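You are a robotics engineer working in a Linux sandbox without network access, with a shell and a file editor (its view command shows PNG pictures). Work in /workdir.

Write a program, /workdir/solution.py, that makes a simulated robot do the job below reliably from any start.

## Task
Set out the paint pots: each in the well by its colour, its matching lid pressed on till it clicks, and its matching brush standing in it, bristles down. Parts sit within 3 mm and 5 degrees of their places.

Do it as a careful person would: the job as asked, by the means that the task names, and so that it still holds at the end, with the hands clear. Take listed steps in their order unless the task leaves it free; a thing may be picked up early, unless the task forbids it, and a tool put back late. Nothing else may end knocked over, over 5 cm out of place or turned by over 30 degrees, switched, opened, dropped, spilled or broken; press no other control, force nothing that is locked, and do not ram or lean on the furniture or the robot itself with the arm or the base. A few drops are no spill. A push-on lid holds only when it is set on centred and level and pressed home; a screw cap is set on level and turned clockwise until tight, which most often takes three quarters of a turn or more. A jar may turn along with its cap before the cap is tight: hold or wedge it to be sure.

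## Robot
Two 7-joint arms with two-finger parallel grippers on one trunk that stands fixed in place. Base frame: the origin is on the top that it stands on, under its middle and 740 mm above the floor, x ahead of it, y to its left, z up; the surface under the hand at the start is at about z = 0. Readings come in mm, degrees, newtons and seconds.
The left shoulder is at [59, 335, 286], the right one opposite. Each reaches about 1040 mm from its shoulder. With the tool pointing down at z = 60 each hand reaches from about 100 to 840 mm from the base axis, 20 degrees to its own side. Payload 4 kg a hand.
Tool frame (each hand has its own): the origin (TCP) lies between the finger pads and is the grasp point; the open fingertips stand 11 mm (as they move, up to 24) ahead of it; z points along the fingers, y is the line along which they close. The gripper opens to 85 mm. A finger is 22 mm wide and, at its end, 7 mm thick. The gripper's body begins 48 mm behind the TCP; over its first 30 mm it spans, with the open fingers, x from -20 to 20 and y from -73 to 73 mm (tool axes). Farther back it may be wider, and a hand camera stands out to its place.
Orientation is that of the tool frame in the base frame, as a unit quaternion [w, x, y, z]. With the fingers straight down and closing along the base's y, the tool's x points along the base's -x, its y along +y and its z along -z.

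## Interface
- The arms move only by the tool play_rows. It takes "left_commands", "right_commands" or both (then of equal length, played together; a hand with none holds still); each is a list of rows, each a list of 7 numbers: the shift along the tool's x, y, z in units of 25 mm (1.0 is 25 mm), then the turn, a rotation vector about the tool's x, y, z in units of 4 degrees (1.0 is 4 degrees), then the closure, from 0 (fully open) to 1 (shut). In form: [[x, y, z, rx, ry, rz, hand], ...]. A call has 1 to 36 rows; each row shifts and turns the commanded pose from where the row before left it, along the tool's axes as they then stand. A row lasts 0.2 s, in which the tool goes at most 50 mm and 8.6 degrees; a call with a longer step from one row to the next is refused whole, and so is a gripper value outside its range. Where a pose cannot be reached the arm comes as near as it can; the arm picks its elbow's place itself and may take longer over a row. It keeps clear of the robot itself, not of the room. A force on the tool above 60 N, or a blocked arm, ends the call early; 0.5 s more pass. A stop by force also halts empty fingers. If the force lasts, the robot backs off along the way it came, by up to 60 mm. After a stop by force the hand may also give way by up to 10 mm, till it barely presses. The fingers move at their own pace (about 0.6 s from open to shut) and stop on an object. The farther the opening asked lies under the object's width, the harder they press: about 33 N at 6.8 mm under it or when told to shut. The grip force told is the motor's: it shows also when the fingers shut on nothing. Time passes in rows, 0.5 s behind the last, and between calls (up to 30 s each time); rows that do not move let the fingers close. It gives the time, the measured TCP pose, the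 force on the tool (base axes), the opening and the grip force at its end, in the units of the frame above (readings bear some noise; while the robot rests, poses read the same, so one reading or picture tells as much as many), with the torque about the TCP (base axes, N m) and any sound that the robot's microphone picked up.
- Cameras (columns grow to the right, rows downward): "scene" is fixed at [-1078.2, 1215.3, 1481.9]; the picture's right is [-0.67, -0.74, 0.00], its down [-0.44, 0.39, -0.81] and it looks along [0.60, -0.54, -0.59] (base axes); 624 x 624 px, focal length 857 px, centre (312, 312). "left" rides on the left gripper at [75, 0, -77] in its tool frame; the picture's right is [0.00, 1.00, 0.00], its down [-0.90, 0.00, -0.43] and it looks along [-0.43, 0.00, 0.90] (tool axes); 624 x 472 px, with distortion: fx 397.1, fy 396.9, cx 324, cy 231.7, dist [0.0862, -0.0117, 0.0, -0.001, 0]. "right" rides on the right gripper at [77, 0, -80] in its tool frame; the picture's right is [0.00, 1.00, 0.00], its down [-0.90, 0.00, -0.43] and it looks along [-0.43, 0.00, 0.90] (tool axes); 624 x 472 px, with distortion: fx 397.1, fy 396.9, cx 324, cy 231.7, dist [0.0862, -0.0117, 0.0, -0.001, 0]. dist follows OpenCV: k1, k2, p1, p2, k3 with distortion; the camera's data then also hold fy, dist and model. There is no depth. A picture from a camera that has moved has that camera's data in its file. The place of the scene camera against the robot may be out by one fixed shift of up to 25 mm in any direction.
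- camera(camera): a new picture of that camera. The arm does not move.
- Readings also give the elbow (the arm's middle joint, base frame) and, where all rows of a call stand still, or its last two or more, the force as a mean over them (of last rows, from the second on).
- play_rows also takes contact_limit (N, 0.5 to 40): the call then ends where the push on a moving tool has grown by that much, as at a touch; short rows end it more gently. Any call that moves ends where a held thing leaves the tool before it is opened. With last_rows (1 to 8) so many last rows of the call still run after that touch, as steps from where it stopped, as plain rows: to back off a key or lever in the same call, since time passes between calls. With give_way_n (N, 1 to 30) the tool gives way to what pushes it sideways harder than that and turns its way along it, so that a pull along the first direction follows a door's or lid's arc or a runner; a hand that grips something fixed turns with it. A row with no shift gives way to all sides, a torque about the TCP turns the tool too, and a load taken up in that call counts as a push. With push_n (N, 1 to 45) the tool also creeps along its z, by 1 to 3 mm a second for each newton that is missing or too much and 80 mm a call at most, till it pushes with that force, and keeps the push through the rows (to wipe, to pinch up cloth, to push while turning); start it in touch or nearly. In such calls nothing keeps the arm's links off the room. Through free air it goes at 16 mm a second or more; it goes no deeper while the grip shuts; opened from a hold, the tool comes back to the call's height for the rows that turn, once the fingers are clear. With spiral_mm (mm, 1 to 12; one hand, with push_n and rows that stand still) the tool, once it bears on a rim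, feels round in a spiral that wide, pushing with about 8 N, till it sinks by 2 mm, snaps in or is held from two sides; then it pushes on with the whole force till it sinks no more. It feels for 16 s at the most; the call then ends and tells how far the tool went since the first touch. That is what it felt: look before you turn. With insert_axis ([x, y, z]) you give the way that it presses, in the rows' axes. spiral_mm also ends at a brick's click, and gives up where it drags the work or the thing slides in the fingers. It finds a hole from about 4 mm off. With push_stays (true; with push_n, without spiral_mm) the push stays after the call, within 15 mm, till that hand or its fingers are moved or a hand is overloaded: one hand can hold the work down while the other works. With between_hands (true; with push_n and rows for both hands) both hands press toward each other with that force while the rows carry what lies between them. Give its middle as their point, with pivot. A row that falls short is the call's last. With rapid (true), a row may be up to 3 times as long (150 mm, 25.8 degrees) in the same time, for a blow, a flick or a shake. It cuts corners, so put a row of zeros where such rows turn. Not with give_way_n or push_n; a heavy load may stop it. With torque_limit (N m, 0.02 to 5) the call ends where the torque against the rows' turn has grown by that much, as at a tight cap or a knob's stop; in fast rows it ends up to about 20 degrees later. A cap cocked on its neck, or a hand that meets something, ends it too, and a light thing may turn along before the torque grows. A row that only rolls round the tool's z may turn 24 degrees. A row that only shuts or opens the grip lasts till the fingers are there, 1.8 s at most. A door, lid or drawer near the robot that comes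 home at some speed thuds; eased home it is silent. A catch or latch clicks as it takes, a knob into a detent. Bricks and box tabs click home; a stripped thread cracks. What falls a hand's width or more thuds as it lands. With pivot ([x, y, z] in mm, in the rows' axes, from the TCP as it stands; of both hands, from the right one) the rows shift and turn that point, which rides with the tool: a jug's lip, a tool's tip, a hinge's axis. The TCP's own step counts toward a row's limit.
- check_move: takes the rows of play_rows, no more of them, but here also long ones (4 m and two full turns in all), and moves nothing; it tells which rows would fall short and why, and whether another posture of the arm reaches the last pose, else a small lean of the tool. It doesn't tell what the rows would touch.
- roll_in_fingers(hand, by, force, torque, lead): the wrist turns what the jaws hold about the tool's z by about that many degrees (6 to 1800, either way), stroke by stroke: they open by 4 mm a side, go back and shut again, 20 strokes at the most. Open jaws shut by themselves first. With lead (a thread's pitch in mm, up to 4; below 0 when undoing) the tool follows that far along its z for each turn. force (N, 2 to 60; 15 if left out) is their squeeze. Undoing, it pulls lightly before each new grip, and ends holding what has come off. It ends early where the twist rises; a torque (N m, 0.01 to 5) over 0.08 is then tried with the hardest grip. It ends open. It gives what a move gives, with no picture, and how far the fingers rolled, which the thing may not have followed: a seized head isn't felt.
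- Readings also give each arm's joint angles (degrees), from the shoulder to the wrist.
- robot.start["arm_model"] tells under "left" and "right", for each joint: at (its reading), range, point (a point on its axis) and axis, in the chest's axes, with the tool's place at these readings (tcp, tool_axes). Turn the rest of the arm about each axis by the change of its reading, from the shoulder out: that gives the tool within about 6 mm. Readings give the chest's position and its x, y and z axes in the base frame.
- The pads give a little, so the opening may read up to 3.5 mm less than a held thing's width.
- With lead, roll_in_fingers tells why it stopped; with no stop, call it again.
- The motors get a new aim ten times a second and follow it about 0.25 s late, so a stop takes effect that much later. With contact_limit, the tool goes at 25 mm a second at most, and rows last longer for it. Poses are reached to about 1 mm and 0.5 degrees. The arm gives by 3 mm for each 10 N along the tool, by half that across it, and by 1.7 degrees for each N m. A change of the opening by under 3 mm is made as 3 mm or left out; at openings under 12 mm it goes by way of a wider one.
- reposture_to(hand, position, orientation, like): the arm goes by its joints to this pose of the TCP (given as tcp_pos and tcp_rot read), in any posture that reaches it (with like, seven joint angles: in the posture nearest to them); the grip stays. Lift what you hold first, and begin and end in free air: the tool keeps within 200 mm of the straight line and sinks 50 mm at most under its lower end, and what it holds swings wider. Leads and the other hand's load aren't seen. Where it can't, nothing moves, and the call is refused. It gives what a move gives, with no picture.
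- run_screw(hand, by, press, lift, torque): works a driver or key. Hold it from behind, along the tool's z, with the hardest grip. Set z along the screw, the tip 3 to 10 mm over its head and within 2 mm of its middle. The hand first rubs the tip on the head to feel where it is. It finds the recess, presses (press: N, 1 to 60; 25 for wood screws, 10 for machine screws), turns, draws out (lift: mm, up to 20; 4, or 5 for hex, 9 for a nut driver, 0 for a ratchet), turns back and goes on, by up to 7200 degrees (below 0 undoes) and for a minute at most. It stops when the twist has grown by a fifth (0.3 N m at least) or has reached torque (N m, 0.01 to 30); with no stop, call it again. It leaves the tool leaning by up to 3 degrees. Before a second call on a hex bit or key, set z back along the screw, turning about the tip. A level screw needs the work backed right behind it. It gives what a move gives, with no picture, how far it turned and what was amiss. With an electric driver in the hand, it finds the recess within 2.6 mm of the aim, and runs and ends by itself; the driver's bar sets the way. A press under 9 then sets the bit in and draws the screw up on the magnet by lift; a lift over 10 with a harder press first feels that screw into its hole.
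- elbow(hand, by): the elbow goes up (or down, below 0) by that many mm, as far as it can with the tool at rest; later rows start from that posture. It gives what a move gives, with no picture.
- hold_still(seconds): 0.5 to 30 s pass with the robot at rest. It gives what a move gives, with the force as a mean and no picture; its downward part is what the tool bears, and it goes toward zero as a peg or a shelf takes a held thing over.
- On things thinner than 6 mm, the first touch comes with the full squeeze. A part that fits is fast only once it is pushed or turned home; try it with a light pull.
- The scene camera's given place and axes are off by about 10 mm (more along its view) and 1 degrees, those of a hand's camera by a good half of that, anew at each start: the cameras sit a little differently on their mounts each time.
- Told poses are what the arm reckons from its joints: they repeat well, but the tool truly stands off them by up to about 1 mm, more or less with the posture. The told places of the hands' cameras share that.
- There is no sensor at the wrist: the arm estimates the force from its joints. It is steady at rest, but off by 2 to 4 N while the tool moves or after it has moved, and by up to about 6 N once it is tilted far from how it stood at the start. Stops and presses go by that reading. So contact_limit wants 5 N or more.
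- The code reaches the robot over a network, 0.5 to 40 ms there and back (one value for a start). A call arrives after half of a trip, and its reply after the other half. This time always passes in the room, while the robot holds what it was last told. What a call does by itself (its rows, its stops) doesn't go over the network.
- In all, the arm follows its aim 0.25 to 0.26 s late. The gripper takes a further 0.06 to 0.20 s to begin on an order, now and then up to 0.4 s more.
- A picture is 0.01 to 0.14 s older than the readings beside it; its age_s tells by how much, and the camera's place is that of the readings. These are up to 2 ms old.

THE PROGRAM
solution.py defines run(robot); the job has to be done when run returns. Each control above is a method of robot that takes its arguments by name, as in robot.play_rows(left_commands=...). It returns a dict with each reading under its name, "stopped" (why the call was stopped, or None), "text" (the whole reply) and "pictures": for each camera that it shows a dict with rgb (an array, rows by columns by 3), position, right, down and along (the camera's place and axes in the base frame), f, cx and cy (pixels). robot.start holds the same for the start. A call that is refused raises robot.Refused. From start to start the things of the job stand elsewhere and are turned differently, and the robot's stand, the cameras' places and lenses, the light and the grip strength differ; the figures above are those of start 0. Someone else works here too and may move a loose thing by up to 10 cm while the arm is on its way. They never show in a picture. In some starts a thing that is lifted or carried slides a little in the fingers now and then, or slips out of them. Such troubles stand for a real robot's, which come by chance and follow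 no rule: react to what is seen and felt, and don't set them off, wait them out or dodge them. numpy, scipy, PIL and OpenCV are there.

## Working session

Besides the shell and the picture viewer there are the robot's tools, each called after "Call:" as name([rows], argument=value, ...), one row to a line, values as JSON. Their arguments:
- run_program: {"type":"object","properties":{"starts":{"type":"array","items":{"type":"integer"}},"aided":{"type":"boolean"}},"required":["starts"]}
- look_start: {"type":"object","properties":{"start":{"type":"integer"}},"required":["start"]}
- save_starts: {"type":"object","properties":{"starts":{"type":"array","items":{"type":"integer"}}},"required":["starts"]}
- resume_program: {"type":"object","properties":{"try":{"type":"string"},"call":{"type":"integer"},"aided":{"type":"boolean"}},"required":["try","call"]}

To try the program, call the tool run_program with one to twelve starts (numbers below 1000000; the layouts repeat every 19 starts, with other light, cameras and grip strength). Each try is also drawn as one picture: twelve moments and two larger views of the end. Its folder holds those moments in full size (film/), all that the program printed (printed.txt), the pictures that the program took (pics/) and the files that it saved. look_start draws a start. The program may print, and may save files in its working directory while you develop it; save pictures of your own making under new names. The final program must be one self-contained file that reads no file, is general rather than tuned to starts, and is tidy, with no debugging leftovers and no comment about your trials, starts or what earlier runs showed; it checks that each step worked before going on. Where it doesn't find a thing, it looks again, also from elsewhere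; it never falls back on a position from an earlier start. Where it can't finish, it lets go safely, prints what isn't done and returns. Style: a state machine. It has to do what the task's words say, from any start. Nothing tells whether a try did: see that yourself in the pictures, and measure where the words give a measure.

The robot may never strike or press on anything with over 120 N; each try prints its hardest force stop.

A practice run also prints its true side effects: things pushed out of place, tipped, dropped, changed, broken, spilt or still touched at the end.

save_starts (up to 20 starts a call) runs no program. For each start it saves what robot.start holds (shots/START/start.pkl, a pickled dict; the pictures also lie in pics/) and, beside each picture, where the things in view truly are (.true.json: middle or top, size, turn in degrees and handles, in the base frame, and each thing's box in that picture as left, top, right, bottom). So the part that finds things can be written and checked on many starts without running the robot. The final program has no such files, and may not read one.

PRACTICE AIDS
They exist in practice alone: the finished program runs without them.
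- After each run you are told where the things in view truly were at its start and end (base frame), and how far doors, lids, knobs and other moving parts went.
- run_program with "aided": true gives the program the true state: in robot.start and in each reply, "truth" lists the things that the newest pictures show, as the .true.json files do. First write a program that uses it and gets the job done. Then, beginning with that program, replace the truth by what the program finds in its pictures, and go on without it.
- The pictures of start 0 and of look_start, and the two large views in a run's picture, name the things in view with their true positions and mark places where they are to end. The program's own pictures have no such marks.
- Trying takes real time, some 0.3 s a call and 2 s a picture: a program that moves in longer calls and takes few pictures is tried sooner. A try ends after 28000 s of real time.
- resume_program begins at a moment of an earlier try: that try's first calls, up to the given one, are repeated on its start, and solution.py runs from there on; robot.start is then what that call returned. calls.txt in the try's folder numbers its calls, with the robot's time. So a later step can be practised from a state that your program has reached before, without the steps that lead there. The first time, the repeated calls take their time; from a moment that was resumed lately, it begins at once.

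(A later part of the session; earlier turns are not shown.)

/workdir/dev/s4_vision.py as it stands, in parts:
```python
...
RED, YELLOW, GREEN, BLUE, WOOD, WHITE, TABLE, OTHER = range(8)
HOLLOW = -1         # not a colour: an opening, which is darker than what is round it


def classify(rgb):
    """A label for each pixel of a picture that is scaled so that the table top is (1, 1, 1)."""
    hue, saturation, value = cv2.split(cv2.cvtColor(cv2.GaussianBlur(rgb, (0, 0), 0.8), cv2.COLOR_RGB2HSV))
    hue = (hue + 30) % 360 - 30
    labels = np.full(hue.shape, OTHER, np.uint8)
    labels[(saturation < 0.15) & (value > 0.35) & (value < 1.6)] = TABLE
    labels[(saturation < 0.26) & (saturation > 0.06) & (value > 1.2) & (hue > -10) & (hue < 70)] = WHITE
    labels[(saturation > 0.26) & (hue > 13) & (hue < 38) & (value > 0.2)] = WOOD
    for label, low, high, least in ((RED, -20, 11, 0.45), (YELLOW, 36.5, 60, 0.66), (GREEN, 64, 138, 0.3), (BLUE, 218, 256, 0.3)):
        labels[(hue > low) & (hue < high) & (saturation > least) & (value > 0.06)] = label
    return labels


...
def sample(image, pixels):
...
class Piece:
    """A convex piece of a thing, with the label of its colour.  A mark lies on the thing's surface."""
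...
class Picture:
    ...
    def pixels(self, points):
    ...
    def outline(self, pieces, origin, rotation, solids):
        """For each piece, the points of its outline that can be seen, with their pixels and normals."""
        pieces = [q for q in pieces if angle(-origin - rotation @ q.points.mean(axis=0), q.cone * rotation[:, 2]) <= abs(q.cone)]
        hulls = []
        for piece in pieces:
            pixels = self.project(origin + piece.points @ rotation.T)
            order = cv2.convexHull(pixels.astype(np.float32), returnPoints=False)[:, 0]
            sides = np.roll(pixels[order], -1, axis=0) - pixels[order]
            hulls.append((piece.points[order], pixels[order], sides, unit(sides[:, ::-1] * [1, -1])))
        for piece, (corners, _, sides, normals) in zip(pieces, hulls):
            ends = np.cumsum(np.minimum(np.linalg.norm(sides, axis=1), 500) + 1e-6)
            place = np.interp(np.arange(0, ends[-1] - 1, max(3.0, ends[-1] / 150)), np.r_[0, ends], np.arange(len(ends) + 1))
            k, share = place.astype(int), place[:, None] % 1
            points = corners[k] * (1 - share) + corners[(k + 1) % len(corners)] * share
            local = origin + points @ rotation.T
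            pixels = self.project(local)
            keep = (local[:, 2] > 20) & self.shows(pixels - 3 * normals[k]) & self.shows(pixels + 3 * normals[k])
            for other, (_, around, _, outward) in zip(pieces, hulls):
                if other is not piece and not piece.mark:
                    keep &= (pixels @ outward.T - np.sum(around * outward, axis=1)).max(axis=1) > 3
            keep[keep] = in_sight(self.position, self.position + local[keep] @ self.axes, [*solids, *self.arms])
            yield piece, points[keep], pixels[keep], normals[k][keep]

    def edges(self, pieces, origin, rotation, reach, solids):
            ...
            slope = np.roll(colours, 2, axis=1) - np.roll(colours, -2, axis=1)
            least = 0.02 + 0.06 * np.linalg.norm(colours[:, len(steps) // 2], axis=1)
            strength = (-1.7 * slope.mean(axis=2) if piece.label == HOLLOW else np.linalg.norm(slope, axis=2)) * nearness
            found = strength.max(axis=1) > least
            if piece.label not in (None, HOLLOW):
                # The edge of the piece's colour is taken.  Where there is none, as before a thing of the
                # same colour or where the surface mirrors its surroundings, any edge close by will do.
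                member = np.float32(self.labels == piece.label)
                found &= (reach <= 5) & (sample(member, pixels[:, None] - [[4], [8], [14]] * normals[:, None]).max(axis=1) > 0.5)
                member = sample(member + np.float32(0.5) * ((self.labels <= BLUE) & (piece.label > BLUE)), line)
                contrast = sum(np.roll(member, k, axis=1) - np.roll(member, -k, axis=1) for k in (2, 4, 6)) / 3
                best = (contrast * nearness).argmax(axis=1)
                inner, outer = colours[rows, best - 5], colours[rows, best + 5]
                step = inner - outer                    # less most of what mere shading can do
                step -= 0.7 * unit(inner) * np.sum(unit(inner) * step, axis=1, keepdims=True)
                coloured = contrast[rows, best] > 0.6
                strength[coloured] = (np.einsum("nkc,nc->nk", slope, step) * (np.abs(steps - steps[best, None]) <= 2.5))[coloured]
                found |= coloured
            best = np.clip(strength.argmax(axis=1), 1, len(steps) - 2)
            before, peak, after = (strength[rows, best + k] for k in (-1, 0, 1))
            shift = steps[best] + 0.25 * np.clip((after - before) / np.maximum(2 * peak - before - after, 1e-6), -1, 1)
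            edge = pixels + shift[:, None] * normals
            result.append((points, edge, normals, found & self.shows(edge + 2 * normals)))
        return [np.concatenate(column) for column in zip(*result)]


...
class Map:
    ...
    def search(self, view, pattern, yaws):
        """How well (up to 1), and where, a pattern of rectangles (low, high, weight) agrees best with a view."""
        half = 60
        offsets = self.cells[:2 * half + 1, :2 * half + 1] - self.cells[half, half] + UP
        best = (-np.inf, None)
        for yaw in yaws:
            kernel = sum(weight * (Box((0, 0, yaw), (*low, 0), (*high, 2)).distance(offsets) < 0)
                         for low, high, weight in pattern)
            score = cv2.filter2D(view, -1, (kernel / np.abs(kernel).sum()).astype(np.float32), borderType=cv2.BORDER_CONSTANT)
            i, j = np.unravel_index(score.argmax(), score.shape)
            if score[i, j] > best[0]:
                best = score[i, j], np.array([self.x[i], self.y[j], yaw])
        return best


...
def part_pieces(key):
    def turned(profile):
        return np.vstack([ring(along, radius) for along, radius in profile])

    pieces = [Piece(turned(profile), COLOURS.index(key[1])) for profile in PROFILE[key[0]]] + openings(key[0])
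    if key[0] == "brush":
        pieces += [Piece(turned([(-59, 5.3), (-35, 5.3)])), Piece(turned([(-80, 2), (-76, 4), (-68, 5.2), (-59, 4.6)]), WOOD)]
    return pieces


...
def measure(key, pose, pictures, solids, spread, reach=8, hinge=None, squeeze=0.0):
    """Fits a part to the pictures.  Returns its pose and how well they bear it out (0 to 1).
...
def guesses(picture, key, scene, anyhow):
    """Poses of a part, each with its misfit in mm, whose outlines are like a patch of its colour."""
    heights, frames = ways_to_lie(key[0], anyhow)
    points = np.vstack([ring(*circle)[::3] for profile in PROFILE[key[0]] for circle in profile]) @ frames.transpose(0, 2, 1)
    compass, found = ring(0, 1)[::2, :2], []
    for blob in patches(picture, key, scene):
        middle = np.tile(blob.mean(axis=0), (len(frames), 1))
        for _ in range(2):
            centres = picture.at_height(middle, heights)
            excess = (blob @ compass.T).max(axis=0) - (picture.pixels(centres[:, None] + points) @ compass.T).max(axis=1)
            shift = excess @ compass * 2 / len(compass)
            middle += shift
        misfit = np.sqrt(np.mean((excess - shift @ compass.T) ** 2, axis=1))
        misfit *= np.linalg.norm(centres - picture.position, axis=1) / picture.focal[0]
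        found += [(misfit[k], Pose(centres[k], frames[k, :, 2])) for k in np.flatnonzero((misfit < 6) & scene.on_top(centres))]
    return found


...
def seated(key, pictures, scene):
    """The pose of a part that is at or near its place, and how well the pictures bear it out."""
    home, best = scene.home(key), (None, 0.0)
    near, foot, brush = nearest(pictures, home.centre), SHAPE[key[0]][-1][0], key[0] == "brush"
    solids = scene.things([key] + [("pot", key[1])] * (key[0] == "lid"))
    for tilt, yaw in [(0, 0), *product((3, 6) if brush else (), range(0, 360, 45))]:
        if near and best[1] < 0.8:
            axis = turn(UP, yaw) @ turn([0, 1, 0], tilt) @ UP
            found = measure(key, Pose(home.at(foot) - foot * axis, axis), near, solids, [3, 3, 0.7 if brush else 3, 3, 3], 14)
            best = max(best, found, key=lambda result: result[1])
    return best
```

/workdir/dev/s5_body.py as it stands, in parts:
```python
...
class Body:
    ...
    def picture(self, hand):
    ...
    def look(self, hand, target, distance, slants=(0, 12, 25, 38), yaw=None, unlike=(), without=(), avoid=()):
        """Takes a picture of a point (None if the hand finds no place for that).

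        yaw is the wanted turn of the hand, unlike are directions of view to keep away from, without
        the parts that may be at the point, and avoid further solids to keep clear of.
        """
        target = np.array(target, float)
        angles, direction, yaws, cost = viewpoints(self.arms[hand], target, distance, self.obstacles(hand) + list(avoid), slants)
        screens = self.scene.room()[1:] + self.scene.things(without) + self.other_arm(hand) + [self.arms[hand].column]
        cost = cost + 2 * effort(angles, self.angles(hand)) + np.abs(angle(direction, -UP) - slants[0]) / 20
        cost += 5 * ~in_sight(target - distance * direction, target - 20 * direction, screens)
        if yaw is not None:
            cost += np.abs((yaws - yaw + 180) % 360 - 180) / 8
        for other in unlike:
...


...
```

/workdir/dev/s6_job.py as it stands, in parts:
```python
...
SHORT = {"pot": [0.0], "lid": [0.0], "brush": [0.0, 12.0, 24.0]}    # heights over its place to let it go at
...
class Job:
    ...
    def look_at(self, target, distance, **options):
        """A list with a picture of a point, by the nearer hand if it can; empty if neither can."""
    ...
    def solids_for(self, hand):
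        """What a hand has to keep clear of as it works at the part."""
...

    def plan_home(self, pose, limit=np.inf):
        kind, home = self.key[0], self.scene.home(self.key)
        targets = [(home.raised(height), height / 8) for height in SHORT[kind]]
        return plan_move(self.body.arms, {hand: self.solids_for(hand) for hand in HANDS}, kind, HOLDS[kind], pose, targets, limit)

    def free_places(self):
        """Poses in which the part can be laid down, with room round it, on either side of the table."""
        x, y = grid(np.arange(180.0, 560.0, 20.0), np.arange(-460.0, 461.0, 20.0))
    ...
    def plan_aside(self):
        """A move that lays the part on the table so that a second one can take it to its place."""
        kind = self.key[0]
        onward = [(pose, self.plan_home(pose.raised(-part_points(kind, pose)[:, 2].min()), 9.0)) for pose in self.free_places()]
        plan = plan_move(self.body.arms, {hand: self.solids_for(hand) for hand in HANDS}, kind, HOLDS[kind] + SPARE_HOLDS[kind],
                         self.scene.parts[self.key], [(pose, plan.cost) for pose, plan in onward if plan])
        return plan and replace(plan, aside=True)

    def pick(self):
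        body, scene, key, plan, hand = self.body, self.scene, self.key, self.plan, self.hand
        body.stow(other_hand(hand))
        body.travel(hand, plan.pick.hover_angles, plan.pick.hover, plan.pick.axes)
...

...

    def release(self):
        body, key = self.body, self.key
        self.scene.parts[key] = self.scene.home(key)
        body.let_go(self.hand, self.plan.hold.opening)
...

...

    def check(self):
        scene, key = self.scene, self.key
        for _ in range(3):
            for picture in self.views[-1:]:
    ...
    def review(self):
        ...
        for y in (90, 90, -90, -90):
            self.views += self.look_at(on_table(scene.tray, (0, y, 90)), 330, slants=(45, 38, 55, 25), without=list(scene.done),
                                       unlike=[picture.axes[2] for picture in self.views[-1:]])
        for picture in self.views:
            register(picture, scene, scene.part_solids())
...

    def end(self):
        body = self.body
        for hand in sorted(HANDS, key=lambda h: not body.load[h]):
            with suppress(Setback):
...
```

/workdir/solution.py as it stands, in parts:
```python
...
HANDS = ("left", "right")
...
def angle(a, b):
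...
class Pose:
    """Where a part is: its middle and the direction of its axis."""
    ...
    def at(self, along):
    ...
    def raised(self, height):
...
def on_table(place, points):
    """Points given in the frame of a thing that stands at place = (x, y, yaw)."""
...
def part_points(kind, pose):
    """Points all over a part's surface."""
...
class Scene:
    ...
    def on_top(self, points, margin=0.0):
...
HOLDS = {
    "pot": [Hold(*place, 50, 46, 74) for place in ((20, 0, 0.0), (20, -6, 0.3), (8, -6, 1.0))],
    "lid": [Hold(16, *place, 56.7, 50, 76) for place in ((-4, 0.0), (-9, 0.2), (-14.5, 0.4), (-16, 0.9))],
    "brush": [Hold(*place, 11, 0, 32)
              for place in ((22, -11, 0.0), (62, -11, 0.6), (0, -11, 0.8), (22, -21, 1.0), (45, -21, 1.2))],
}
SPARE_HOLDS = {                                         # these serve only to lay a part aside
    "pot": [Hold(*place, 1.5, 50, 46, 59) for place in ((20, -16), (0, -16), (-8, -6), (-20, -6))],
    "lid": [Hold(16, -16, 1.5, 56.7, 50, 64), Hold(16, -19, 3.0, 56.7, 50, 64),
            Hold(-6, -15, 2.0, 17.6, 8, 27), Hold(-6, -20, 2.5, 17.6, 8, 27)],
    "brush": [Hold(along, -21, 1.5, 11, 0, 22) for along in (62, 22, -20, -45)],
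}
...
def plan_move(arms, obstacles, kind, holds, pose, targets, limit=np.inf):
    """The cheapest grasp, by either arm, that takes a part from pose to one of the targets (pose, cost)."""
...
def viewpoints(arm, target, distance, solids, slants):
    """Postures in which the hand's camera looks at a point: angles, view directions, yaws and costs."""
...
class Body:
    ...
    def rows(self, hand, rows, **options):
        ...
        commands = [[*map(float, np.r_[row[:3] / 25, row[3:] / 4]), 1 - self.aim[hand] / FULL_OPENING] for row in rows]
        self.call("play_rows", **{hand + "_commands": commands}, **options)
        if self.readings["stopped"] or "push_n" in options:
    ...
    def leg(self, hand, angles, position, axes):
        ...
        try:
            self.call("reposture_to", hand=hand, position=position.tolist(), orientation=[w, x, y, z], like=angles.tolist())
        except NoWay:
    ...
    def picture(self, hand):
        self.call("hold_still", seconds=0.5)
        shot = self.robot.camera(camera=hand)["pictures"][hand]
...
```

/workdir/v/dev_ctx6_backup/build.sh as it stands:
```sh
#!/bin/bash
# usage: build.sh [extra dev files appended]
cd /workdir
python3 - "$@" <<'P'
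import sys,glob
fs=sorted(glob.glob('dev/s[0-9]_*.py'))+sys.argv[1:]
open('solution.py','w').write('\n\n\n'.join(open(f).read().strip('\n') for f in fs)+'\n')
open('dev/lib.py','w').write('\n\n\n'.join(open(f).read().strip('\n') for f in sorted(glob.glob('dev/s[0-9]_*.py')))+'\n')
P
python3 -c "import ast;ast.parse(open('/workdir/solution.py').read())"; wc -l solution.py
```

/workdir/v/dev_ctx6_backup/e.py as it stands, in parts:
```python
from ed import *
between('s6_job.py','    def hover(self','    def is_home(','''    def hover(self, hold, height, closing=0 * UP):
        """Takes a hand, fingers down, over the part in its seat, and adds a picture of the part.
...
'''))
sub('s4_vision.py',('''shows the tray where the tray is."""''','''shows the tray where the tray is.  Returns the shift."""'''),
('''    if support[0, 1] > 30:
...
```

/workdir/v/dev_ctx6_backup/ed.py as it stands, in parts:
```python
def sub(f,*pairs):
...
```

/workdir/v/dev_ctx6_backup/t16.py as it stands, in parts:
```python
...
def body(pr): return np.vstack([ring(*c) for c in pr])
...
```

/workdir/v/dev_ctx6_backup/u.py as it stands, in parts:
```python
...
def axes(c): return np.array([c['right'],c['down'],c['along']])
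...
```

```bash
cd /workdir/dev; python3 - <<'E'
from ed import *
sub('s4_vision.py',
('''    for label, low, high, least in ((RED, -20, 11, 0.45), (YELLOW, 36.5, 60, 0.66), (GREEN, 64, 138, 0.3), (BLUE, 218, 256, 0.3)):
''','''    for label, (low, high, least) in PAINTS.items():
'''),
('''HOLLOW = -1         # not a colour: an opening, which is darker than what is round it
''','''HOLLOW = -1         # not a colour: an opening, which is darker than what is round it
PAINTS = {          # the range of hues and the least saturation of each
    RED: (-20, 11, 0.45), YELLOW: (36.5, 60, 0.66), GREEN: (64, 138, 0.3), BLUE: (218, 256, 0.3),
}
'''),
('''        pieces = [q for q in pieces if angle(-origin - rotation @ q.points.mean(axis=0), q.cone * rotation[:, 2]) <= abs(q.cone)]
''','''        pieces = [q for q in pieces
                  if angle(-origin - rotation @ q.points.mean(axis=0), q.cone * rotation[:, 2]) <= abs(q.cone)]
'''),
('''                found &= (reach <= 5) & (sample(member, pixels[:, None] - [[4], [8], [14]] * normals[:, None]).max(axis=1) > 0.5)
''','''                within = sample(member, pixels[:, None] - [[4], [8], [14]] * normals[:, None])
                found &= (reach <= 5) & (within.max(axis=1) > 0.5)
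'''),
('''                coloured = contrast[rows, best] > 0.6
                strength[coloured] = (np.einsum("nkc,nc->nk", slope, step) * (np.abs(steps - steps[best, None]) <= 2.5))[coloured]
''','''                coloured, close = contrast[rows, best] > 0.6, np.abs(steps - steps[best, None]) <= 2.5
                strength[coloured] = (np.einsum("nkc,nc->nk", slope, step) * close)[coloured]
'''),
('''            score = cv2.filter2D(view, -1, (kernel / np.abs(kernel).sum()).astype(np.float32), borderType=cv2.BORDER_CONSTANT)
''','''            score = cv2.filter2D(view, -1, np.float32(kernel / np.abs(kernel).sum()), borderType=cv2.BORDER_CONSTANT)
'''),
('''        pieces += [Piece(turned([(-59, 5.3), (-35, 5.3)])), Piece(turned([(-80, 2), (-76, 4), (-68, 5.2), (-59, 4.6)]), WOOD)]
''','''        ferrule, bristles = [(-59, 5.3), (-35, 5.3)], [(-80, 2), (-76, 4), (-68, 5.2), (-59, 4.6)]
        pieces += [Piece(turned(ferrule)), Piece(turned(bristles), WOOD)]
'''),
('''        found += [(misfit[k], Pose(centres[k], frames[k, :, 2])) for k in np.flatnonzero((misfit < 6) & scene.on_top(centres))]
''','''        likely = np.flatnonzero((misfit < 6) & scene.on_top(centres))
        found += [(misfit[k], Pose(centres[k], frames[k, :, 2])) for k in likely]
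'''),
('''            found = measure(key, Pose(home.at(foot) - foot * axis, axis), near, solids, [3, 3, 0.7 if brush else 3, 3, 3], 14)
''','''            guess = Pose(home.at(foot) - foot * axis, axis)
            found = measure(key, guess, near, solids, [3, 3, 0.7 if brush else 3, 3, 3], 14)
'''))
sub('s5_body.py',
('''        target = np.array(target, float)
        angles, direction, yaws, cost = viewpoints(self.arms[hand], target, distance, self.obstacles(hand) + list(avoid), slants)
''','''        target, solids = np.array(target, float), self.obstacles(hand) + list(avoid)
        angles, direction, yaws, cost = viewpoints(self.arms[hand], target, distance, solids, slants)
'''))
sub('s6_job.py',
('''    def plan_home(self, pose, limit=np.inf):
        kind, home = self.key[0], self.scene.home(self.key)
        targets = [(home.raised(height), height / 8) for height in SHORT[kind]]
        return plan_move(self.body.arms, {hand: self.solids_for(hand) for hand in HANDS}, kind, HOLDS[kind], pose, targets, limit)
''','''    def plan_home(self, pose, limit=np.inf):
        """A move that takes the part from a pose to its place."""
        kind, home = self.key[0], self.scene.home(self.key)
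        obstacles = {hand: self.solids_for(hand) for hand in HANDS}
        targets = [(home.raised(height), height / 8) for height in SHORT[kind]]
        return plan_move(self.body.arms, obstacles, kind, HOLDS[kind], pose, targets, limit)
'''),
('''        kind = self.key[0]
        onward = [(pose, self.plan_home(pose.raised(-part_points(kind, pose)[:, 2].min()), 9.0)) for pose in self.free_places()]
        plan = plan_move(self.body.arms, {hand: self.solids_for(hand) for hand in HANDS}, kind, HOLDS[kind] + SPARE_HOLDS[kind],
                         self.scene.parts[self.key], [(pose, plan.cost) for pose, plan in onward if plan])
''','''        kind, targets = self.key[0], []
        for pose in self.free_places():
            onward = self.plan_home(pose.raised(-part_points(kind, pose)[:, 2].min()), 9.0)
            if onward:
                targets.append((pose, onward.cost))
        obstacles, holds = {hand: self.solids_for(hand) for hand in HANDS}, HOLDS[kind] + SPARE_HOLDS[kind]
        plan = plan_move(self.body.arms, obstacles, kind, holds, self.scene.parts[self.key], targets)
'''),
('''            self.views += self.look_at(on_table(scene.tray, (0, y, 90)), 330, slants=(45, 38, 55, 25), without=list(scene.done),
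                                       unlike=[picture.axes[2] for picture in self.views[-1:]])
''','''            self.views += self.look_at(on_table(scene.tray, (0, y, 90)), 330, slants=(45, 38, 55, 25),
                                       without=list(scene.done), unlike=[picture.axes[2] for picture in self.views[-1:]])
'''),
('''    def pick(self):
''','''    def pick(self):
        """Takes a last look from just above the part, then grips it and lifts it."""
'''),
('''    def release(self):
''','''    def release(self):
        """Lets go of the part in its seat, and takes the hands away from it."""
'''),
('''    def check(self):
''','''    def check(self):
        """Makes sure, from more sides if need be, that the part is in its place."""
'''),
('''    def end(self):
''','''    def end(self):
        """Sets down what is still held, takes the arms away and reports."""
'''))
E
cd ..; dev/build.sh; python3 dev/lint.py; cd dev; python3 t34.py | head -5; grep -n -i -E "start [0-9]|trial|debug|earlier run|open\(|pickle|truth" ../solution.py
```

```text
1939 solution.py
Counter({120: 21})
('lid', 'yellow') 1 [ 501.9 -408.    24.3] [  0.1  -0.1 -57.3] 0.91
('lid', 'yellow') 2 [ 502.2 -408.6   23. ] [  0.5  -0.2 -57.3] 0.66
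('lid', 'yellow') 3 [ 502.2 -408.8   22.1] [  0.9  -0.6 -57.3] 0.68
('lid', 'yellow') 4 [ 502.  -408.8   22.3] [  0.   -0.7 -57.3] 0.67
 any [ 502.2 -408.9   21.8] [  0.9  -0.8 -57.3] 0.7
388:                trial = self.strain(np.nan_to_num(angles, nan=999.0)) + abs(swivel) / 30
389:                keep = trial < cost[todo]
390:                todo, angles, trial = todo[keep], angles[keep], trial[keep]
392:                    trial += crowding(self.clearance(angles, spheres, solids, position[todo], axes[todo]))
393:                    keep = trial < cost[todo]
394:                    best[todo[keep]], cost[todo[keep]] = angles[keep], trial[keep]
```

Call:
run_program(starts=[1001,1002,1003,1004,1005,1006,1007,1008,1009,1010], aided=false)

```text
start 1001: the program ran to its end; ended at 1201 s after 698 calls; force stops 0; side effects: none; picture: runs/024_start1001/film.png
truly, at the start (base frame, mm): red paint pot middle [320.0, 194.0, 30.0], turned 28.0 degrees; red chubby brush middle [160.0, -548.0, 24.0], turned -95.0 degrees; yellow paint pot middle [346.0, 307.0, 30.0], turned -99.0 degrees; yellow chubby brush middle [173.0, -399.0, 24.0], turned -95.0 degrees; green paint pot middle [53.0, 192.0, 30.0], turned -160.0 degrees; green chubby brush middle [164.0, -498.0, 24.0], turned -95.0 degrees; blue paint pot middle [182.0, 159.0, 30.0], turned -130.0 degrees; blue chubby brush middle [169.0, -450.0, 24.0], turned -95.0 degrees; yellow funnel lid middle [330.0, -250.0, 29.0], turned -90.0 degrees; green funnel lid middle [292.0, 112.0, 23.0], turned 97.0 degrees; blue funnel lid middle [330.0, -170.0, 29.0], turned -90.0 degrees; leaflet middle [554.0, -84.0, 133.0], turned -88.0 degrees; lid block middle [330.0, -130.0, 19.0], turned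 -90.0 degrees; brush rest middle [167.0, -474.0, 13.0], turned -95.0 degrees
truly, at the end (base frame, mm): red paint pot middle [210.0, -10.0, 38.0], turned -12.0 degrees; red chubby brush middle [211.0, -8.0, 98.0], turned -130.0 degrees; yellow paint pot middle [210.0, -90.0, 38.0], turned -88.0 degrees; yellow chubby brush middle [210.0, -90.0, 98.0], turned -101.0 degrees; green paint pot middle [210.0, -170.0, 38.0], turned 111.0 degrees; green chubby brush middle [210.0, -170.0, 98.0], turned -110.0 degrees; blue paint pot middle [210.0, -250.0, 38.0], turned -110.0 degrees; blue chubby brush middle [210.0, -251.0, 98.0], turned -131.0 degrees; red funnel lid middle [210.0, -10.0, 50.0], turned -79.0 degrees; yellow funnel lid middle [210.0, -90.0, 50.0], turned -50.0 degrees; green funnel lid middle [210.0, -170.0, 50.0], turned 37.0 degrees; blue funnel lid middle [210.0, -250.0, 50.0], turned -89.0 degrees
insert red pot: it cannot be made out in the fingers
insert red pot: it cannot be made out in the fingers
All four paint pots are set out.

start 1002: the program ran to its end; ended at 1085 s after 644 calls; force stops 0; side effects: none; picture: runs/024_start1002/film.png
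truly, at the start (base frame, mm): red paint pot middle [309.0, 233.0, 30.0], turned -26.0 degrees; red chubby brush middle [391.0, -374.0, 24.0], turned -94.0 degrees; yellow paint pot middle [481.0, 345.0, 30.0], turned -161.0 degrees; yellow chubby brush middle [401.0, -225.0, 24.0], turned -94.0 degrees; green paint pot middle [337.0, 312.0, 30.0], turned -180.0 degrees; green chubby brush middle [394.0, -325.0, 24.0], turned -94.0 degrees; blue paint pot middle [93.0, 188.0, 30.0], turned 56.0 degrees; blue chubby brush middle [398.0, -276.0, 24.0], turned -94.0 degrees; red funnel lid middle [414.0, 46.0, 29.0], turned -91.0 degrees; yellow funnel lid middle [456.0, -133.0, 27.0], turned -46.0 degrees; green funnel lid middle [443.0, 225.0, 23.0], turned -142.0 degrees; blue funnel lid middle [412.0, -34.0, 29.0], turned -91.0 degrees; leaflet middle [653.0, 79.0, 133.0], turned -85.0 degrees; brush rest middle [396.0, -300.0, 13.0], turned -94.0 degrees; lid block middle [413.0, 6.0, 19.0], turned -91.0 degrees
truly, at the end (base frame, mm): red paint pot middle [310.0, 140.0, 38.0], turned -37.0 degrees; red chubby brush middle [310.0, 139.0, 98.0], turned -52.0 degrees; yellow paint pot middle [310.0, 60.0, 38.0], turned -171.0 degrees; yellow chubby brush middle [310.0, 61.0, 98.0], turned 129.0 degrees; green paint pot middle [310.0, -20.0, 38.0], turned 81.0 degrees; green chubby brush middle [309.0, -20.0, 98.0], turned 122.0 degrees; blue paint pot middle [310.0, -100.0, 38.0], turned -25.0 degrees; blue chubby brush middle [309.0, -101.0, 98.0], turned 94.0 degrees; red funnel lid middle [310.0, 140.0, 50.0], turned -61.0 degrees; yellow funnel lid middle [310.0, 60.0, 50.0], turned 14.0 degrees; green funnel lid middle [310.0, -20.0, 50.0], turned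 -152.0 degrees; blue funnel lid middle [310.0, -100.0, 50.0], turned -102.0 degrees
something on the table has moved
All four paint pots are set out.

start 1003: the program ran to its end; ended at 1039 s after 666 calls; force stops 0; side effects: none; picture: runs/024_start1003/film.png
truly, at the start (base frame, mm): red paint pot middle [235.0, 98.0, 30.0], turned -174.0 degrees; red chubby brush middle [335.0, -544.0, 24.0], turned -101.0 degrees; yellow paint pot middle [261.0, 237.0, 30.0], turned -42.0 degrees; yellow chubby brush middle [365.0, -397.0, 24.0], turned -101.0 degrees; green paint pot middle [117.0, 227.0, 30.0], turned -6.0 degrees; green chubby brush middle [345.0, -495.0, 24.0], turned -101.0 degrees; blue paint pot middle [98.0, 78.0, 30.0], turned 137.0 degrees; blue chubby brush middle [355.0, -448.0, 24.0], turned -101.0 degrees; red funnel lid middle [419.0, -130.0, 28.0], turned -73.0 degrees; yellow funnel lid middle [351.0, -297.0, 29.0], turned -97.0 degrees; green funnel lid middle [401.0, 81.0, 23.0], turned 159.0 degrees; blue funnel lid middle [361.0, -218.0, 29.0], turned -97.0 degrees; lid block middle [366.0, -178.0, 19.0], turned -97.0 degrees; leaflet middle [618.0, -126.0, 133.0], turned -91.0 degrees; brush rest middle [350.0, -471.0, 13.0], turned -101.0 degrees
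truly, at the end (base frame, mm): red paint pot middle [260.0, -10.0, 38.0], turned 179.0 degrees; red chubby brush middle [262.0, -10.0, 98.0], turned -132.0 degrees; yellow paint pot middle [260.0, -90.0, 38.0], turned -13.0 degrees; yellow chubby brush middle [261.0, -89.0, 98.0], turned -61.0 degrees; green paint pot middle [260.0, -170.0, 38.0], turned -20.0 degrees; green chubby brush middle [260.0, -170.0, 98.0], turned -110.0 degrees; blue paint pot middle [260.0, -250.0, 38.0], turned 146.0 degrees; blue chubby brush middle [259.0, -250.0, 98.0], turned -175.0 degrees; red funnel lid middle [260.0, -10.0, 50.0], turned -13.0 degrees; yellow funnel lid middle [260.0, -90.0, 50.0], turned -104.0 degrees; green funnel lid middle [260.0, -170.0, 50.0], turned 148.0 degrees; blue funnel lid middle [260.0, -250.0, 50.0], turned -104.0 degrees
something on the table has moved
All four paint pots are set out.

start 1004: the program ran to its end; ended at 826 s after 521 calls; force stops 0; side effects: none; picture: runs/024_start1004/film.png
truly, at the start (base frame, mm): red paint pot middle [371.0, 304.0, 30.0], turned 144.0 degrees; red chubby brush middle [361.0, -411.0, 24.0], turned -122.0 degrees; yellow paint pot middle [224.0, 459.0, 30.0], turned 59.0 degrees; yellow chubby brush middle [440.0, -283.0, 24.0], turned -122.0 degrees; green paint pot middle [328.0, 425.0, 30.0], turned -81.0 degrees; green chubby brush middle [388.0, -368.0, 24.0], turned -122.0 degrees; blue paint pot middle [235.0, 240.0, 30.0], turned -43.0 degrees; blue chubby brush middle [413.0, -327.0, 24.0], turned -122.0 degrees; red funnel lid middle [444.0, 36.0, 29.0], turned -82.0 degrees; yellow funnel lid middle [465.0, -123.0, 29.0], turned -82.0 degrees; green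 funnel lid middle [434.0, 115.0, 29.0], turned -82.0 degrees; blue funnel lid middle [455.0, -43.0, 29.0], turned -82.0 degrees; lid block middle [450.0, -4.0, 19.0], turned -82.0 degrees; leaflet middle [649.0, -18.0, 133.0], turned -86.0 degrees; brush rest middle [400.0, -347.0, 13.0], turned -122.0 degrees
truly, at the end (base frame, mm): red paint pot middle [310.0, 140.0, 38.0], turned 145.0 degrees; red chubby brush middle [309.0, 139.0, 98.0], turned -52.0 degrees; yellow paint pot middle [310.0, 60.0, 38.0], turned 83.0 degrees; yellow chubby brush middle [311.0, 60.0, 98.0], turned 133.0 degrees; green paint pot middle [310.0, -20.0, 38.0], turned -80.0 degrees; green chubby brush middle [311.0, -19.0, 98.0], turned 124.0 degrees; blue paint pot middle [310.0, -100.0, 38.0], turned -23.0 degrees; blue chubby brush middle [311.0, -99.0, 98.0], turned 94.0 degrees; red funnel lid middle [310.0, 140.0, 50.0], turned -53.0 degrees; yellow funnel lid middle [310.0, 60.0, 50.0], turned -22.0 degrees; green funnel lid middle [310.0, -20.0, 50.0], turned -83.0 degrees; blue funnel lid middle [310.0, -100.0, 50.0], turned -83.0 degrees
All four paint pots are set out.

start 1005: the program ran to its end; ended at 1261 s after 735 calls; force stops 0; side effects: none; picture: runs/024_start1005/film.png
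truly, at the start (base frame, mm): red paint pot middle [390.0, 259.0, 30.0], turned -72.0 degrees; red chubby brush middle [341.0, -420.0, 24.0], turned -58.0 degrees; yellow paint pot middle [514.0, 368.0, 30.0], turned 45.0 degrees; yellow chubby brush middle [261.0, -293.0, 24.0], turned -58.0 degrees; green paint pot middle [350.0, 444.0, 30.0], turned 50.0 degrees; green chubby brush middle [315.0, -378.0, 24.0], turned -58.0 degrees; blue paint pot middle [304.0, 273.0, 30.0], turned 132.0 degrees; blue chubby brush middle [289.0, -337.0, 24.0], turned -58.0 degrees; red funnel lid middle [474.0, 38.0, 29.0], turned -90.0 degrees; yellow funnel lid middle [474.0, -122.0, 29.0], turned -90.0 degrees; green funnel lid middle [473.0, 221.0, 23.0], turned -173.0 degrees; blue funnel lid middle [474.0, -42.0, 29.0], turned -90.0 degrees; leaflet middle [631.0, -21.0, 133.0], turned -92.0 degrees; lid block middle [474.0, -2.0, 19.0], turned -90.0 degrees; brush rest middle [302.0, -357.0, 13.0], turned -58.0 degrees
truly, at the end (base frame, mm): red paint pot middle [310.0, 140.0, 38.0], turned -103.0 degrees; red chubby brush middle [308.0, 141.0, 98.0], turned -29.0 degrees; yellow paint pot middle [310.0, 60.0, 38.0], turned 43.0 degrees; yellow chubby brush middle [311.0, 60.0, 98.0], turned 133.0 degrees; green paint pot middle [310.0, -20.0, 38.0], turned -10.0 degrees; green chubby brush middle [311.0, -22.0, 98.0], turned 99.0 degrees; blue paint pot middle [310.0, -100.0, 38.0], turned -97.0 degrees; blue chubby brush middle [311.0, -102.0, 98.0], turned -150.0 degrees; red funnel lid middle [310.0, 140.0, 50.0], turned -51.0 degrees; yellow funnel lid middle [310.0, 60.0, 50.0], turned -90.0 degrees; green funnel lid middle [310.0, -20.0, 50.0], turned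 116.0 degrees; blue funnel lid middle [310.0, -100.0, 50.0], turned -91.0 degrees
insert blue pot: it cannot be made out in the fingers
insert blue pot: it cannot be made out in the fingers
All four paint pots are set out.

start 1006: the program ran to its end; ended at 1300 s after 828 calls; force stops 0; side effects: none; picture: runs/024_start1006/film.png
truly, at the start (base frame, mm): red paint pot middle [396.0, 245.0, 30.0], turned 175.0 degrees; red chubby brush middle [301.0, -461.0, 24.0], turned -59.0 degrees; yellow paint pot middle [310.0, 409.0, 30.0], turned 101.0 degrees; yellow chubby brush middle [223.0, -332.0, 24.0], turned -59.0 degrees; green paint pot middle [149.0, 379.0, 30.0], turned -3.0 degrees; green chubby brush middle [275.0, -418.0, 24.0], turned -59.0 degrees; blue paint pot middle [286.0, 321.0, 30.0], turned 94.0 degrees; blue chubby brush middle [250.0, -377.0, 24.0], turned -59.0 degrees; red funnel lid middle [396.0, -9.0, 29.0], turned -79.0 degrees; yellow funnel lid middle [428.0, -165.0, 29.0], turned -79.0 degrees; green funnel lid middle [307.0, 222.0, 23.0], turned -155.0 degrees; blue funnel lid middle [412.0, -87.0, 29.0], turned -79.0 degrees; leaflet middle [627.0, -95.0, 133.0], turned -91.0 degrees; lid block middle [404.0, -48.0, 19.0], turned -79.0 degrees; brush rest middle [262.0, -397.0, 13.0], turned -59.0 degrees
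truly, at the end (base frame, mm): red paint pot middle [260.0, 90.0, 38.0], turned 135.0 degrees; red chubby brush middle [259.0, 91.0, 98.0], turned -50.0 degrees; yellow paint pot middle [260.0, 10.0, 38.0], turned 111.0 degrees; yellow chubby brush middle [261.0, 11.0, 98.0], turned -105.0 degrees; green paint pot middle [260.0, -70.0, 38.0], turned -13.0 degrees; green chubby brush middle [260.0, -70.0, 98.0], turned -113.0 degrees; blue paint pot middle [260.0, -150.0, 38.0], turned 75.0 degrees; blue chubby brush middle [260.0, -152.0, 98.0], turned -141.0 degrees; red funnel lid middle [260.0, 90.0, 50.0], turned -60.0 degrees; yellow funnel lid middle [260.0, 10.0, 50.0], turned -40.0 degrees; green funnel lid middle [260.0, -70.0, 50.0], turned 135.0 degrees; blue funnel lid middle [260.0, -150.0, 50.0], turned -78.0 degrees
All four paint pots are set out.

start 1007: the program ran to its end; ended at 1012 s after 623 calls; force stops 0; side effects: none; picture: runs/024_start1007/film.png
truly, at the start (base frame, mm): red paint pot middle [365.0, 172.0, 30.0], turned -107.0 degrees; red chubby brush middle [229.0, -446.0, 24.0], turned -100.0 degrees; yellow paint pot middle [427.0, 354.0, 30.0], turned -87.0 degrees; yellow chubby brush middle [255.0, -298.0, 24.0], turned -100.0 degrees; green paint pot middle [357.0, 431.0, 30.0], turned 91.0 degrees; green chubby brush middle [238.0, -397.0, 24.0], turned -100.0 degrees; blue chubby brush middle [246.0, -349.0, 24.0], turned -100.0 degrees; red funnel lid middle [406.0, 33.0, 28.0], turned 12.0 degrees; yellow funnel lid middle [405.0, -207.0, 28.0], turned 158.0 degrees; green funnel lid middle [308.0, 290.0, 23.0], turned -109.0 degrees; blue funnel lid middle [359.0, -114.0, 29.0], turned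 -90.0 degrees; leaflet middle [606.0, 51.0, 133.0], turned -88.0 degrees; lid block middle [360.0, -74.0, 19.0], turned -90.0 degrees; brush rest middle [242.0, -373.0, 13.0], turned -100.0 degrees
truly, at the end (base frame, mm): red paint pot middle [260.0, 90.0, 38.0], turned -80.0 degrees; red chubby brush middle [259.0, 90.0, 98.0], turned -41.0 degrees; yellow paint pot middle [260.0, 10.0, 38.0], turned -87.0 degrees; yellow chubby brush middle [259.0, 9.0, 98.0], turned 129.0 degrees; green paint pot middle [260.0, -70.0, 38.0], turned 92.0 degrees; green chubby brush middle [260.0, -71.0, 98.0], turned -66.0 degrees; blue paint pot middle [260.0, -150.0, 38.0], turned 71.0 degrees; blue chubby brush middle [260.0, -150.0, 98.0], turned 52.0 degrees; red funnel lid middle [260.0, 90.0, 50.0], turned 12.0 degrees; yellow funnel lid middle [260.0, 10.0, 50.0], turned -151.0 degrees; green funnel lid middle [260.0, -70.0, 50.0], turned -176.0 degrees; blue funnel lid middle [260.0, -150.0, 50.0], turned -110.0 degrees
All four paint pots are set out.

start 1008: the program ran to its end; ended at 1320 s after 827 calls; force stops 0; side effects: none; picture: runs/024_start1008/film.png
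truly, at the start (base frame, mm): red paint pot middle [364.0, 212.0, 30.0], turned -16.0 degrees; red chubby brush middle [296.0, -470.0, 24.0], turned -98.0 degrees; yellow paint pot middle [209.0, 261.0, 30.0], turned -117.0 degrees; yellow chubby brush middle [317.0, -321.0, 24.0], turned -98.0 degrees; green paint pot middle [208.0, 361.0, 30.0], turned -108.0 degrees; green chubby brush middle [303.0, -420.0, 24.0], turned -98.0 degrees; blue paint pot middle [175.0, 162.0, 30.0], turned -19.0 degrees; blue chubby brush middle [310.0, -372.0, 24.0], turned -98.0 degrees; red funnel lid middle [392.0, -54.0, 20.0], turned -106.0 degrees; yellow funnel lid middle [318.0, -224.0, 29.0], turned -93.0 degrees; green funnel lid middle [305.0, 103.0, 29.0], turned -172.0 degrees; blue funnel lid middle [323.0, -144.0, 29.0], turned -93.0 degrees; leaflet middle [533.0, -79.0, 133.0], turned -90.0 degrees; lid block middle [325.0, -104.0, 19.0], turned -93.0 degrees; brush rest middle [306.0, -396.0, 13.0], turned -98.0 degrees
truly, at the end (base frame, mm): red paint pot middle [210.0, 40.0, 38.0], turned 32.0 degrees; red chubby brush middle [209.0, 41.0, 98.0], turned -71.0 degrees; yellow paint pot middle [210.0, -40.0, 38.0], turned 174.0 degrees; yellow chubby brush middle [209.0, -41.0, 98.0], turned -39.0 degrees; green paint pot middle [210.0, -120.0, 38.0], turned -38.0 degrees; green chubby brush middle [210.0, -120.0, 98.0], turned -115.0 degrees; blue paint pot middle [210.0, -200.0, 38.0], turned 11.0 degrees; blue chubby brush middle [209.0, -200.0, 98.0], turned 155.0 degrees; red funnel lid middle [210.0, 40.0, 50.0], turned 110.0 degrees; yellow funnel lid middle [210.0, -40.0, 50.0], turned -143.0 degrees; green funnel lid middle [210.0, -120.0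, 50.0], turned 121.0 degrees; blue funnel lid middle [210.0, -200.0, 50.0], turned -93.0 degrees
insert red lid: it cannot be made out in the fingers
All four paint pots are set out.

start 1009: the program ran to its end; ended at 1230 s after 722 calls; force stops 0; side effects: none; picture: runs/024_start1009/film.png
truly, at the start (base frame, mm): red paint pot middle [486.0, 256.0, 30.0], turned -48.0 degrees; red chubby brush middle [294.0, -406.0, 24.0], turned -60.0 degrees; yellow paint pot middle [395.0, 317.0, 30.0], turned 131.0 degrees; yellow chubby brush middle [220.0, -275.0, 24.0], turned -60.0 degrees; green paint pot middle [193.0, 411.0, 30.0], turned -43.0 degrees; green chubby brush middle [269.0, -362.0, 24.0], turned -60.0 degrees; blue paint pot middle [265.0, 251.0, 30.0], turned -147.0 degrees; blue chubby brush middle [246.0, -320.0, 24.0], turned -60.0 degrees; red funnel lid middle [432.0, 10.0, 29.0], turned -78.0 degrees; yellow funnel lid middle [476.0, -213.0, 20.0], turned 107.0 degrees; green funnel lid middle [477.0, 104.0, 20.0], turned -103.0 degrees; blue funnel lid middle [449.0, -68.0, 29.0], turned -78.0 degrees; lid block middle [441.0, -29.0, 19.0], turned -78.0 degrees; leaflet middle [653.0, -61.0, 133.0], turned -84.0 degrees; brush rest middle [258.0, -341.0, 13.0], turned -60.0 degrees
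truly, at the end (base frame, mm): red paint pot middle [310.0, 140.0, 38.0], turned -78.0 degrees; red chubby brush middle [308.0, 140.0, 98.0], turned -31.0 degrees; yellow paint pot middle [310.0, 60.0, 38.0], turned 51.0 degrees; yellow chubby brush middle [311.0, 61.0, 98.0], turned 144.0 degrees; green paint pot middle [310.0, -20.0, 38.0], turned -23.0 degrees; green chubby brush middle [311.0, -21.0, 98.0], turned 95.0 degrees; blue paint pot middle [310.0, -100.0, 38.0], turned -171.0 degrees; blue chubby brush middle [310.0, -99.0, 98.0], turned -152.0 degrees; red funnel lid middle [310.0, 140.0, 50.0], turned -57.0 degrees; yellow funnel lid middle [310.0, 60.0, 50.0], turned 154.0 degrees; green funnel lid middle [310.0, -20.0, 50.0], turned -112.0 degrees; blue funnel lid middle [310.0, -100.0, 50.0], turned -88.0 degrees
insert blue pot: it cannot be made out in the fingers
insert blue pot: it cannot be made out in the fingers
All four paint pots are set out.

start 1010: the program ran to its end; ended at 945 s after 581 calls; force stops 0; side effects: none; picture: runs/024_start1010/film.png
truly, at the start (base frame, mm): red paint pot middle [427.0, 255.0, 30.0], turned -28.0 degrees; red chubby brush middle [229.0, -357.0, 24.0], turned -85.0 degrees; yellow paint pot middle [377.0, 406.0, 30.0], turned -151.0 degrees; yellow chubby brush middle [215.0, -207.0, 24.0], turned -85.0 degrees; green paint pot middle [275.0, 420.0, 30.0], turned -122.0 degrees; green chubby brush middle [224.0, -307.0, 24.0], turned -85.0 degrees; blue paint pot middle [212.0, 306.0, 30.0], turned -21.0 degrees; blue chubby brush middle [220.0, -259.0, 24.0], turned -85.0 degrees; red funnel lid middle [430.0, 60.0, 29.0], turned -90.0 degrees; yellow funnel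 lid middle [408.0, -180.0, 23.0], turned -167.0 degrees; green funnel lid middle [430.0, 140.0, 29.0], turned -90.0 degrees; blue funnel lid middle [430.0, -20.0, 29.0], turned -90.0 degrees; lid block middle [430.0, 20.0, 19.0], turned -90.0 degrees; leaflet middle [645.0, 9.0, 133.0], turned -98.0 degrees; brush rest middle [222.0, -283.0, 13.0], turned -85.0 degrees
truly, at the end (base frame, mm): red paint pot middle [310.0, 140.0, 38.0], turned -67.0 degrees; red chubby brush middle [310.0, 139.0, 98.0], turned -15.0 degrees; yellow paint pot middle [310.0, 60.0, 38.0], turned 99.0 degrees; yellow chubby brush middle [312.0, 59.0, 98.0], turned 137.0 degrees; green paint pot middle [310.0, -20.0, 38.0], turned -140.0 degrees; green chubby brush middle [311.0, -22.0, 98.0], turned 135.0 degrees; blue paint pot middle [310.0, -100.0, 38.0], turned -80.0 degrees; blue chubby brush middle [309.0, -102.0, 98.0], turned 79.0 degrees; red funnel lid middle [310.0, 140.0, 50.0], turned -80.0 degrees; yellow funnel lid middle [310.0, 60.0, 50.0], turned -167.0 degrees; green funnel lid middle [310.0, -20.0, 50.0], turned -85.0 degrees; blue funnel lid middle [310.0, -100.0, 50.0], turned -84.0 degrees
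All four paint pots are set out.
```

```bash
cd /workdir; cp solution.py v/solution_v1.py; ls runs/024_start1001; cat runs/024_start1001/printed.txt; sed -n 85,150p runs/024_start1001/calls.txt | tr '\n' ';' | sed 's/ s / /g; s/reposture_to/rep/g; s/play_rows/rows/g; s/hold_still/h/g'; echo; ls runs/024_start1001/pics | grep png | sort -n | sed -n 28,48p | tr '\n' ' '; grep -c "cannot be made out" runs/0{16,19,20,21}*/log.txt | grep -v ':0'
```

```text
calls.txt
film
film.png
pics
printed.txt
solution.py
insert red pot: it cannot be made out in the fingers
insert red pot: it cannot be made out in the fingers
All four paint pots are set out.
85 150.5 camera;86 152.7 rep;87 153.7 h;88 153.7 camera;89 158.1 rep;90 162.8 rep;91 163.8 h;92 163.8 camera;93 168.9 rep;94 169.9 h;95 169.9 camera;96 179.9 rep;97 182.6 rep;98 183.6 h;99 183.6 camera;100 210.7 rep;101 215.2 rep;102 218.9 rep;103 220.7 rep;104 221.8 rows;105 222.8 h;106 222.8 camera;107 224.0 rows;108 226.5 rows;109 227.4 rows;110 229.3 rows;111 232.0 rep;112 236.0 rep;113 239.0 rep;114 241.9 rep;115 243.1 rep;116 244.1 h;117 244.1 camera;118 246.6 rows;119 249.4 rows;120 250.4 rows;121 251.3 rows;122 252.4 rows;123 253.7 rows;124 255.4 rep;125 256.5 rows;126 257.5 h;127 257.5 camera;128 263.3 rep;129 264.3 h;130 264.3 camera;131 267.5 rep;132 270.9 rep;133 274.3 rep;134 275.2 rows;135 276.2 h;136 276.2 camera;137 277.6 rows;138 279.9 rows;139 280.8 rows;140 282.7 rows;141 287.2 rep;142 290.6 rep;143 291.6 h;144 291.6 camera;145 295.2 rows;146 296.2 h;147 296.2 camera;148 298.1 rows;149 299.0 rep;150 300.0 h;
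106_left.png 109_left.png 114_right.png 117_right.png 122_left.png 131_right.png 144_right.png 155_right.png 159_right.png 165_left.png 174_left.png 178_left.png 182_left.png 185_left.png 191_left.png 201_left.png 205_left.png 208_left.png 211_left.png 220_right.png 232_right.png 
```

```bash
cd /workdir; ls runs/024_start1001/pics | grep png | sort -n | tr '\n' ' ' | cut -c1-1200; echo; grep camera runs/024_start1001/calls.txt | awk '{printf "%s@%s ",$1,$2}' | cut -c1-900; echo; sed -n 141,200p runs/024_start1001/calls.txt | tr '\n' ';' | sed 's/ s / /g; s/reposture_to/rep/g; s/play_rows/rows/g; s/hold_still/h/g'; cat dev/mont.py
```

```text
000_left.png 000_right.png 000_scene.png 009_left.png 013_left.png 016_left.png 020_left.png 024_left.png 028_left.png 031_left.png 037_left.png 043_right.png 047_right.png 052_right.png 056_right.png 060_right.png 066_right.png 069_right.png 073_right.png 076_right.png 080_right.png 083_right.png 087_right.png 092_left.png 095_left.png 099_left.png 102_left.png 106_left.png 109_left.png 114_right.png 117_right.png 122_left.png 131_right.png 144_right.png 155_right.png 159_right.png 165_left.png 174_left.png 178_left.png 182_left.png 185_left.png 191_left.png 201_left.png 205_left.png 208_left.png 211_left.png 220_right.png 232_right.png 242_right.png 245_right.png 252_left.png 261_left.png 264_left.png 271_left.png 275_left.png 279_left.png 287_left.png 290_left.png 296_left.png 300_left.png 309_right.png 316_right.png 319_right.png 326_right.png 331_left.png 335_left.png 343_left.png 346_left.png 353_left.png 357_left.png 362_right.png 370_right.png 373_right.png 382_right.png 390_right.png 394_right.png 401_left.png 408_left.png 411_left.png 419_left.png 428_left.png 432_left.png 436_left.png 443_left.png 446_left.png 455_left.png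 464_left.png 469_right.png 475_left.png 483_left

7@19.1 10@21.8 13@25.3 16@30.7 19@38.3 22@42.8 25@47.6 29@60.0 34@68.2 37@72.7 41@81.5 44@88.1 47@96.2 51@107.0 54@111.2 57@115.8 60@119.0 63@122.0 66@125.3 69@128.5 73@134.3 76@140.2 79@143.8 82@147.2 85@150.5 88@153.7 92@163.8 95@169.9 99@183.6 106@222.8 117@244.1 127@257.5 130@264.3 136@276.2 144@291.6 147@296.2 151@300.0 154@304.7 159@312.0 169@326.3 172@332.8 175@339.4 178@347.5 186@396.1 196@423.6 206@437.9 209@444.7 215@456.6 223@472.1 226@476.0 233@482.9 237@488.4 241@493.6 248@504.2 251@508.2 257@514.5 261@519.4 269@535.1 276@545.9 279@550.1 285@556.2 290@565.9 294@571.3 301@583.1 304@587.3 311@593.6 315@597.6 320@609.4 327@618.6 330@622.4 339@630.6 347@640.3 351@644.7 357@655.2 364@665.4 367@669.7 375@677.7 383@686.9 387@690.6 391@696.9 398@706.9 401@710.7 410@719.2 418@729.0 423@737.4 429@752.6 436@761.1 439@765.0 448@773.2 456@783.8 461@798.6 465@805.2 475@830.6 477@831.6 479

141 287.2 rep;142 290.6 rep;143 291.6 h;144 291.6 camera;145 295.2 rows;146 296.2 h;147 296.2 camera;148 298.1 rows;149 299.0 rep;150 300.0 h;151 300.0 camera;152 303.7 rows;153 304.7 h;154 304.7 camera;155 306.7 rows;156 308.8 rep;157 311.0 rep;158 312.0 h;159 312.0 camera;160 315.0 rows;161 317.5 rows;162 318.5 rows;163 319.6 rows;164 320.7 rows;165 321.6 rows;166 324.4 rep;167 325.3 rows;168 326.3 h;169 326.3 camera;170 331.8 rep;171 332.8 h;172 332.8 camera;173 338.4 rep;174 339.4 h;175 339.4 camera;176 346.5 rep;177 347.5 h;178 347.5 camera;179 378.4 rep;180 384.6 rep;181 388.9 rep;182 393.1 rep;183 394.2 rep;184 395.1 rows;185 396.1 h;186 396.1 camera;187 397.8 rows;188 400.4 rows;189 401.3 rows;190 403.2 rows;191 408.4 rep;192 412.3 rep;193 414.3 rep;194 422.5 rep;195 423.5 h;196 423.6 camera;197 427.6 rows;198 430.2 rows;199 431.2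 rows;200 432.1 rows;import sys,cv2,numpy as np,os
def mont(files,out,cols=2,scale=1.0):
    ims=[]
    for f in files:
        im=cv2.imread(f) if isinstance(f,str) else f
        im=cv2.resize(im,None,fx=scale,fy=scale,interpolation=cv2.INTER_AREA if scale<1 else cv2.INTER_CUBIC)
        if isinstance(f,str): cv2.putText(im,os.path.basename(f),(4,14),0,0.45,(255,255,255),1)
        ims.append(im)
    h=max(i.shape[0] for i in ims); w=max(i.shape[1] for i in ims)
    rows=(len(ims)+cols-1)//cols
    M=np.zeros((rows*h,cols*w,3),np.uint8)
    for k,i in enumerate(ims): M[k//cols*h:k//cols*h+i.shape[0],k%cols*w:k%cols*w+i.shape[1]]=i
    cv2.imwrite(out,M)
if __name__=='__main__':
    mont(sys.argv[4:],sys.argv[1],int(sys.argv[2]),float(sys.argv[3]))
```

```bash
cd /workdir/runs/024_start1001/pics; python3 /workdir/dev/mont.py /workdir/v/a.png 4 0.62 122_left.png 131_right.png 144_right.png 165_left.png 174_left.png 178_left.png 182_left.png 185_left.png 191_left.png 201_left.png 220_right.png 232_right.png; cd /workdir/dev; python3 sm.py 016_start222; grep -e plan ../runs/016_start222/log.txt | head -5
```

```text
016_start222 L13 MAP <128 thud> [129 gpot:the right arm was stopped: stopped (righ] MAP MAP <276 rlid spiral> rb:1,-4t4 ~-4,0t3 ~1,-4t4 ~0,2t1 LAY yb:108,331t90 LAY yb:109,330t90 [588 ybrush:no grasp takes it to its place] MAP yb:-1,1t1 gb:3,1t3 ~0,-5t5 ~4,0t3 ~0,-4t3 ~-4,0t3 ~1,0t0 bb:0,-2t1
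   plan right 20 0 lean 0.0 cost 0.5 to [211.2 -10.3  38. ]
   plan left 20 -6 lean -15.0 cost 1.4 to [210.8 -90.3  38. ]
   plan right 20 -6 lean -15.0 cost 1.4 to [ 210.4 -170.3   38. ]
   plan right 20 -6 lean -15.0 cost 1.3 to [ 210.4 -170.3   38. ]
   plan left 20 -6 lean -15.0 cost 1.6 to [ 210.  -250.3   38. ]
```

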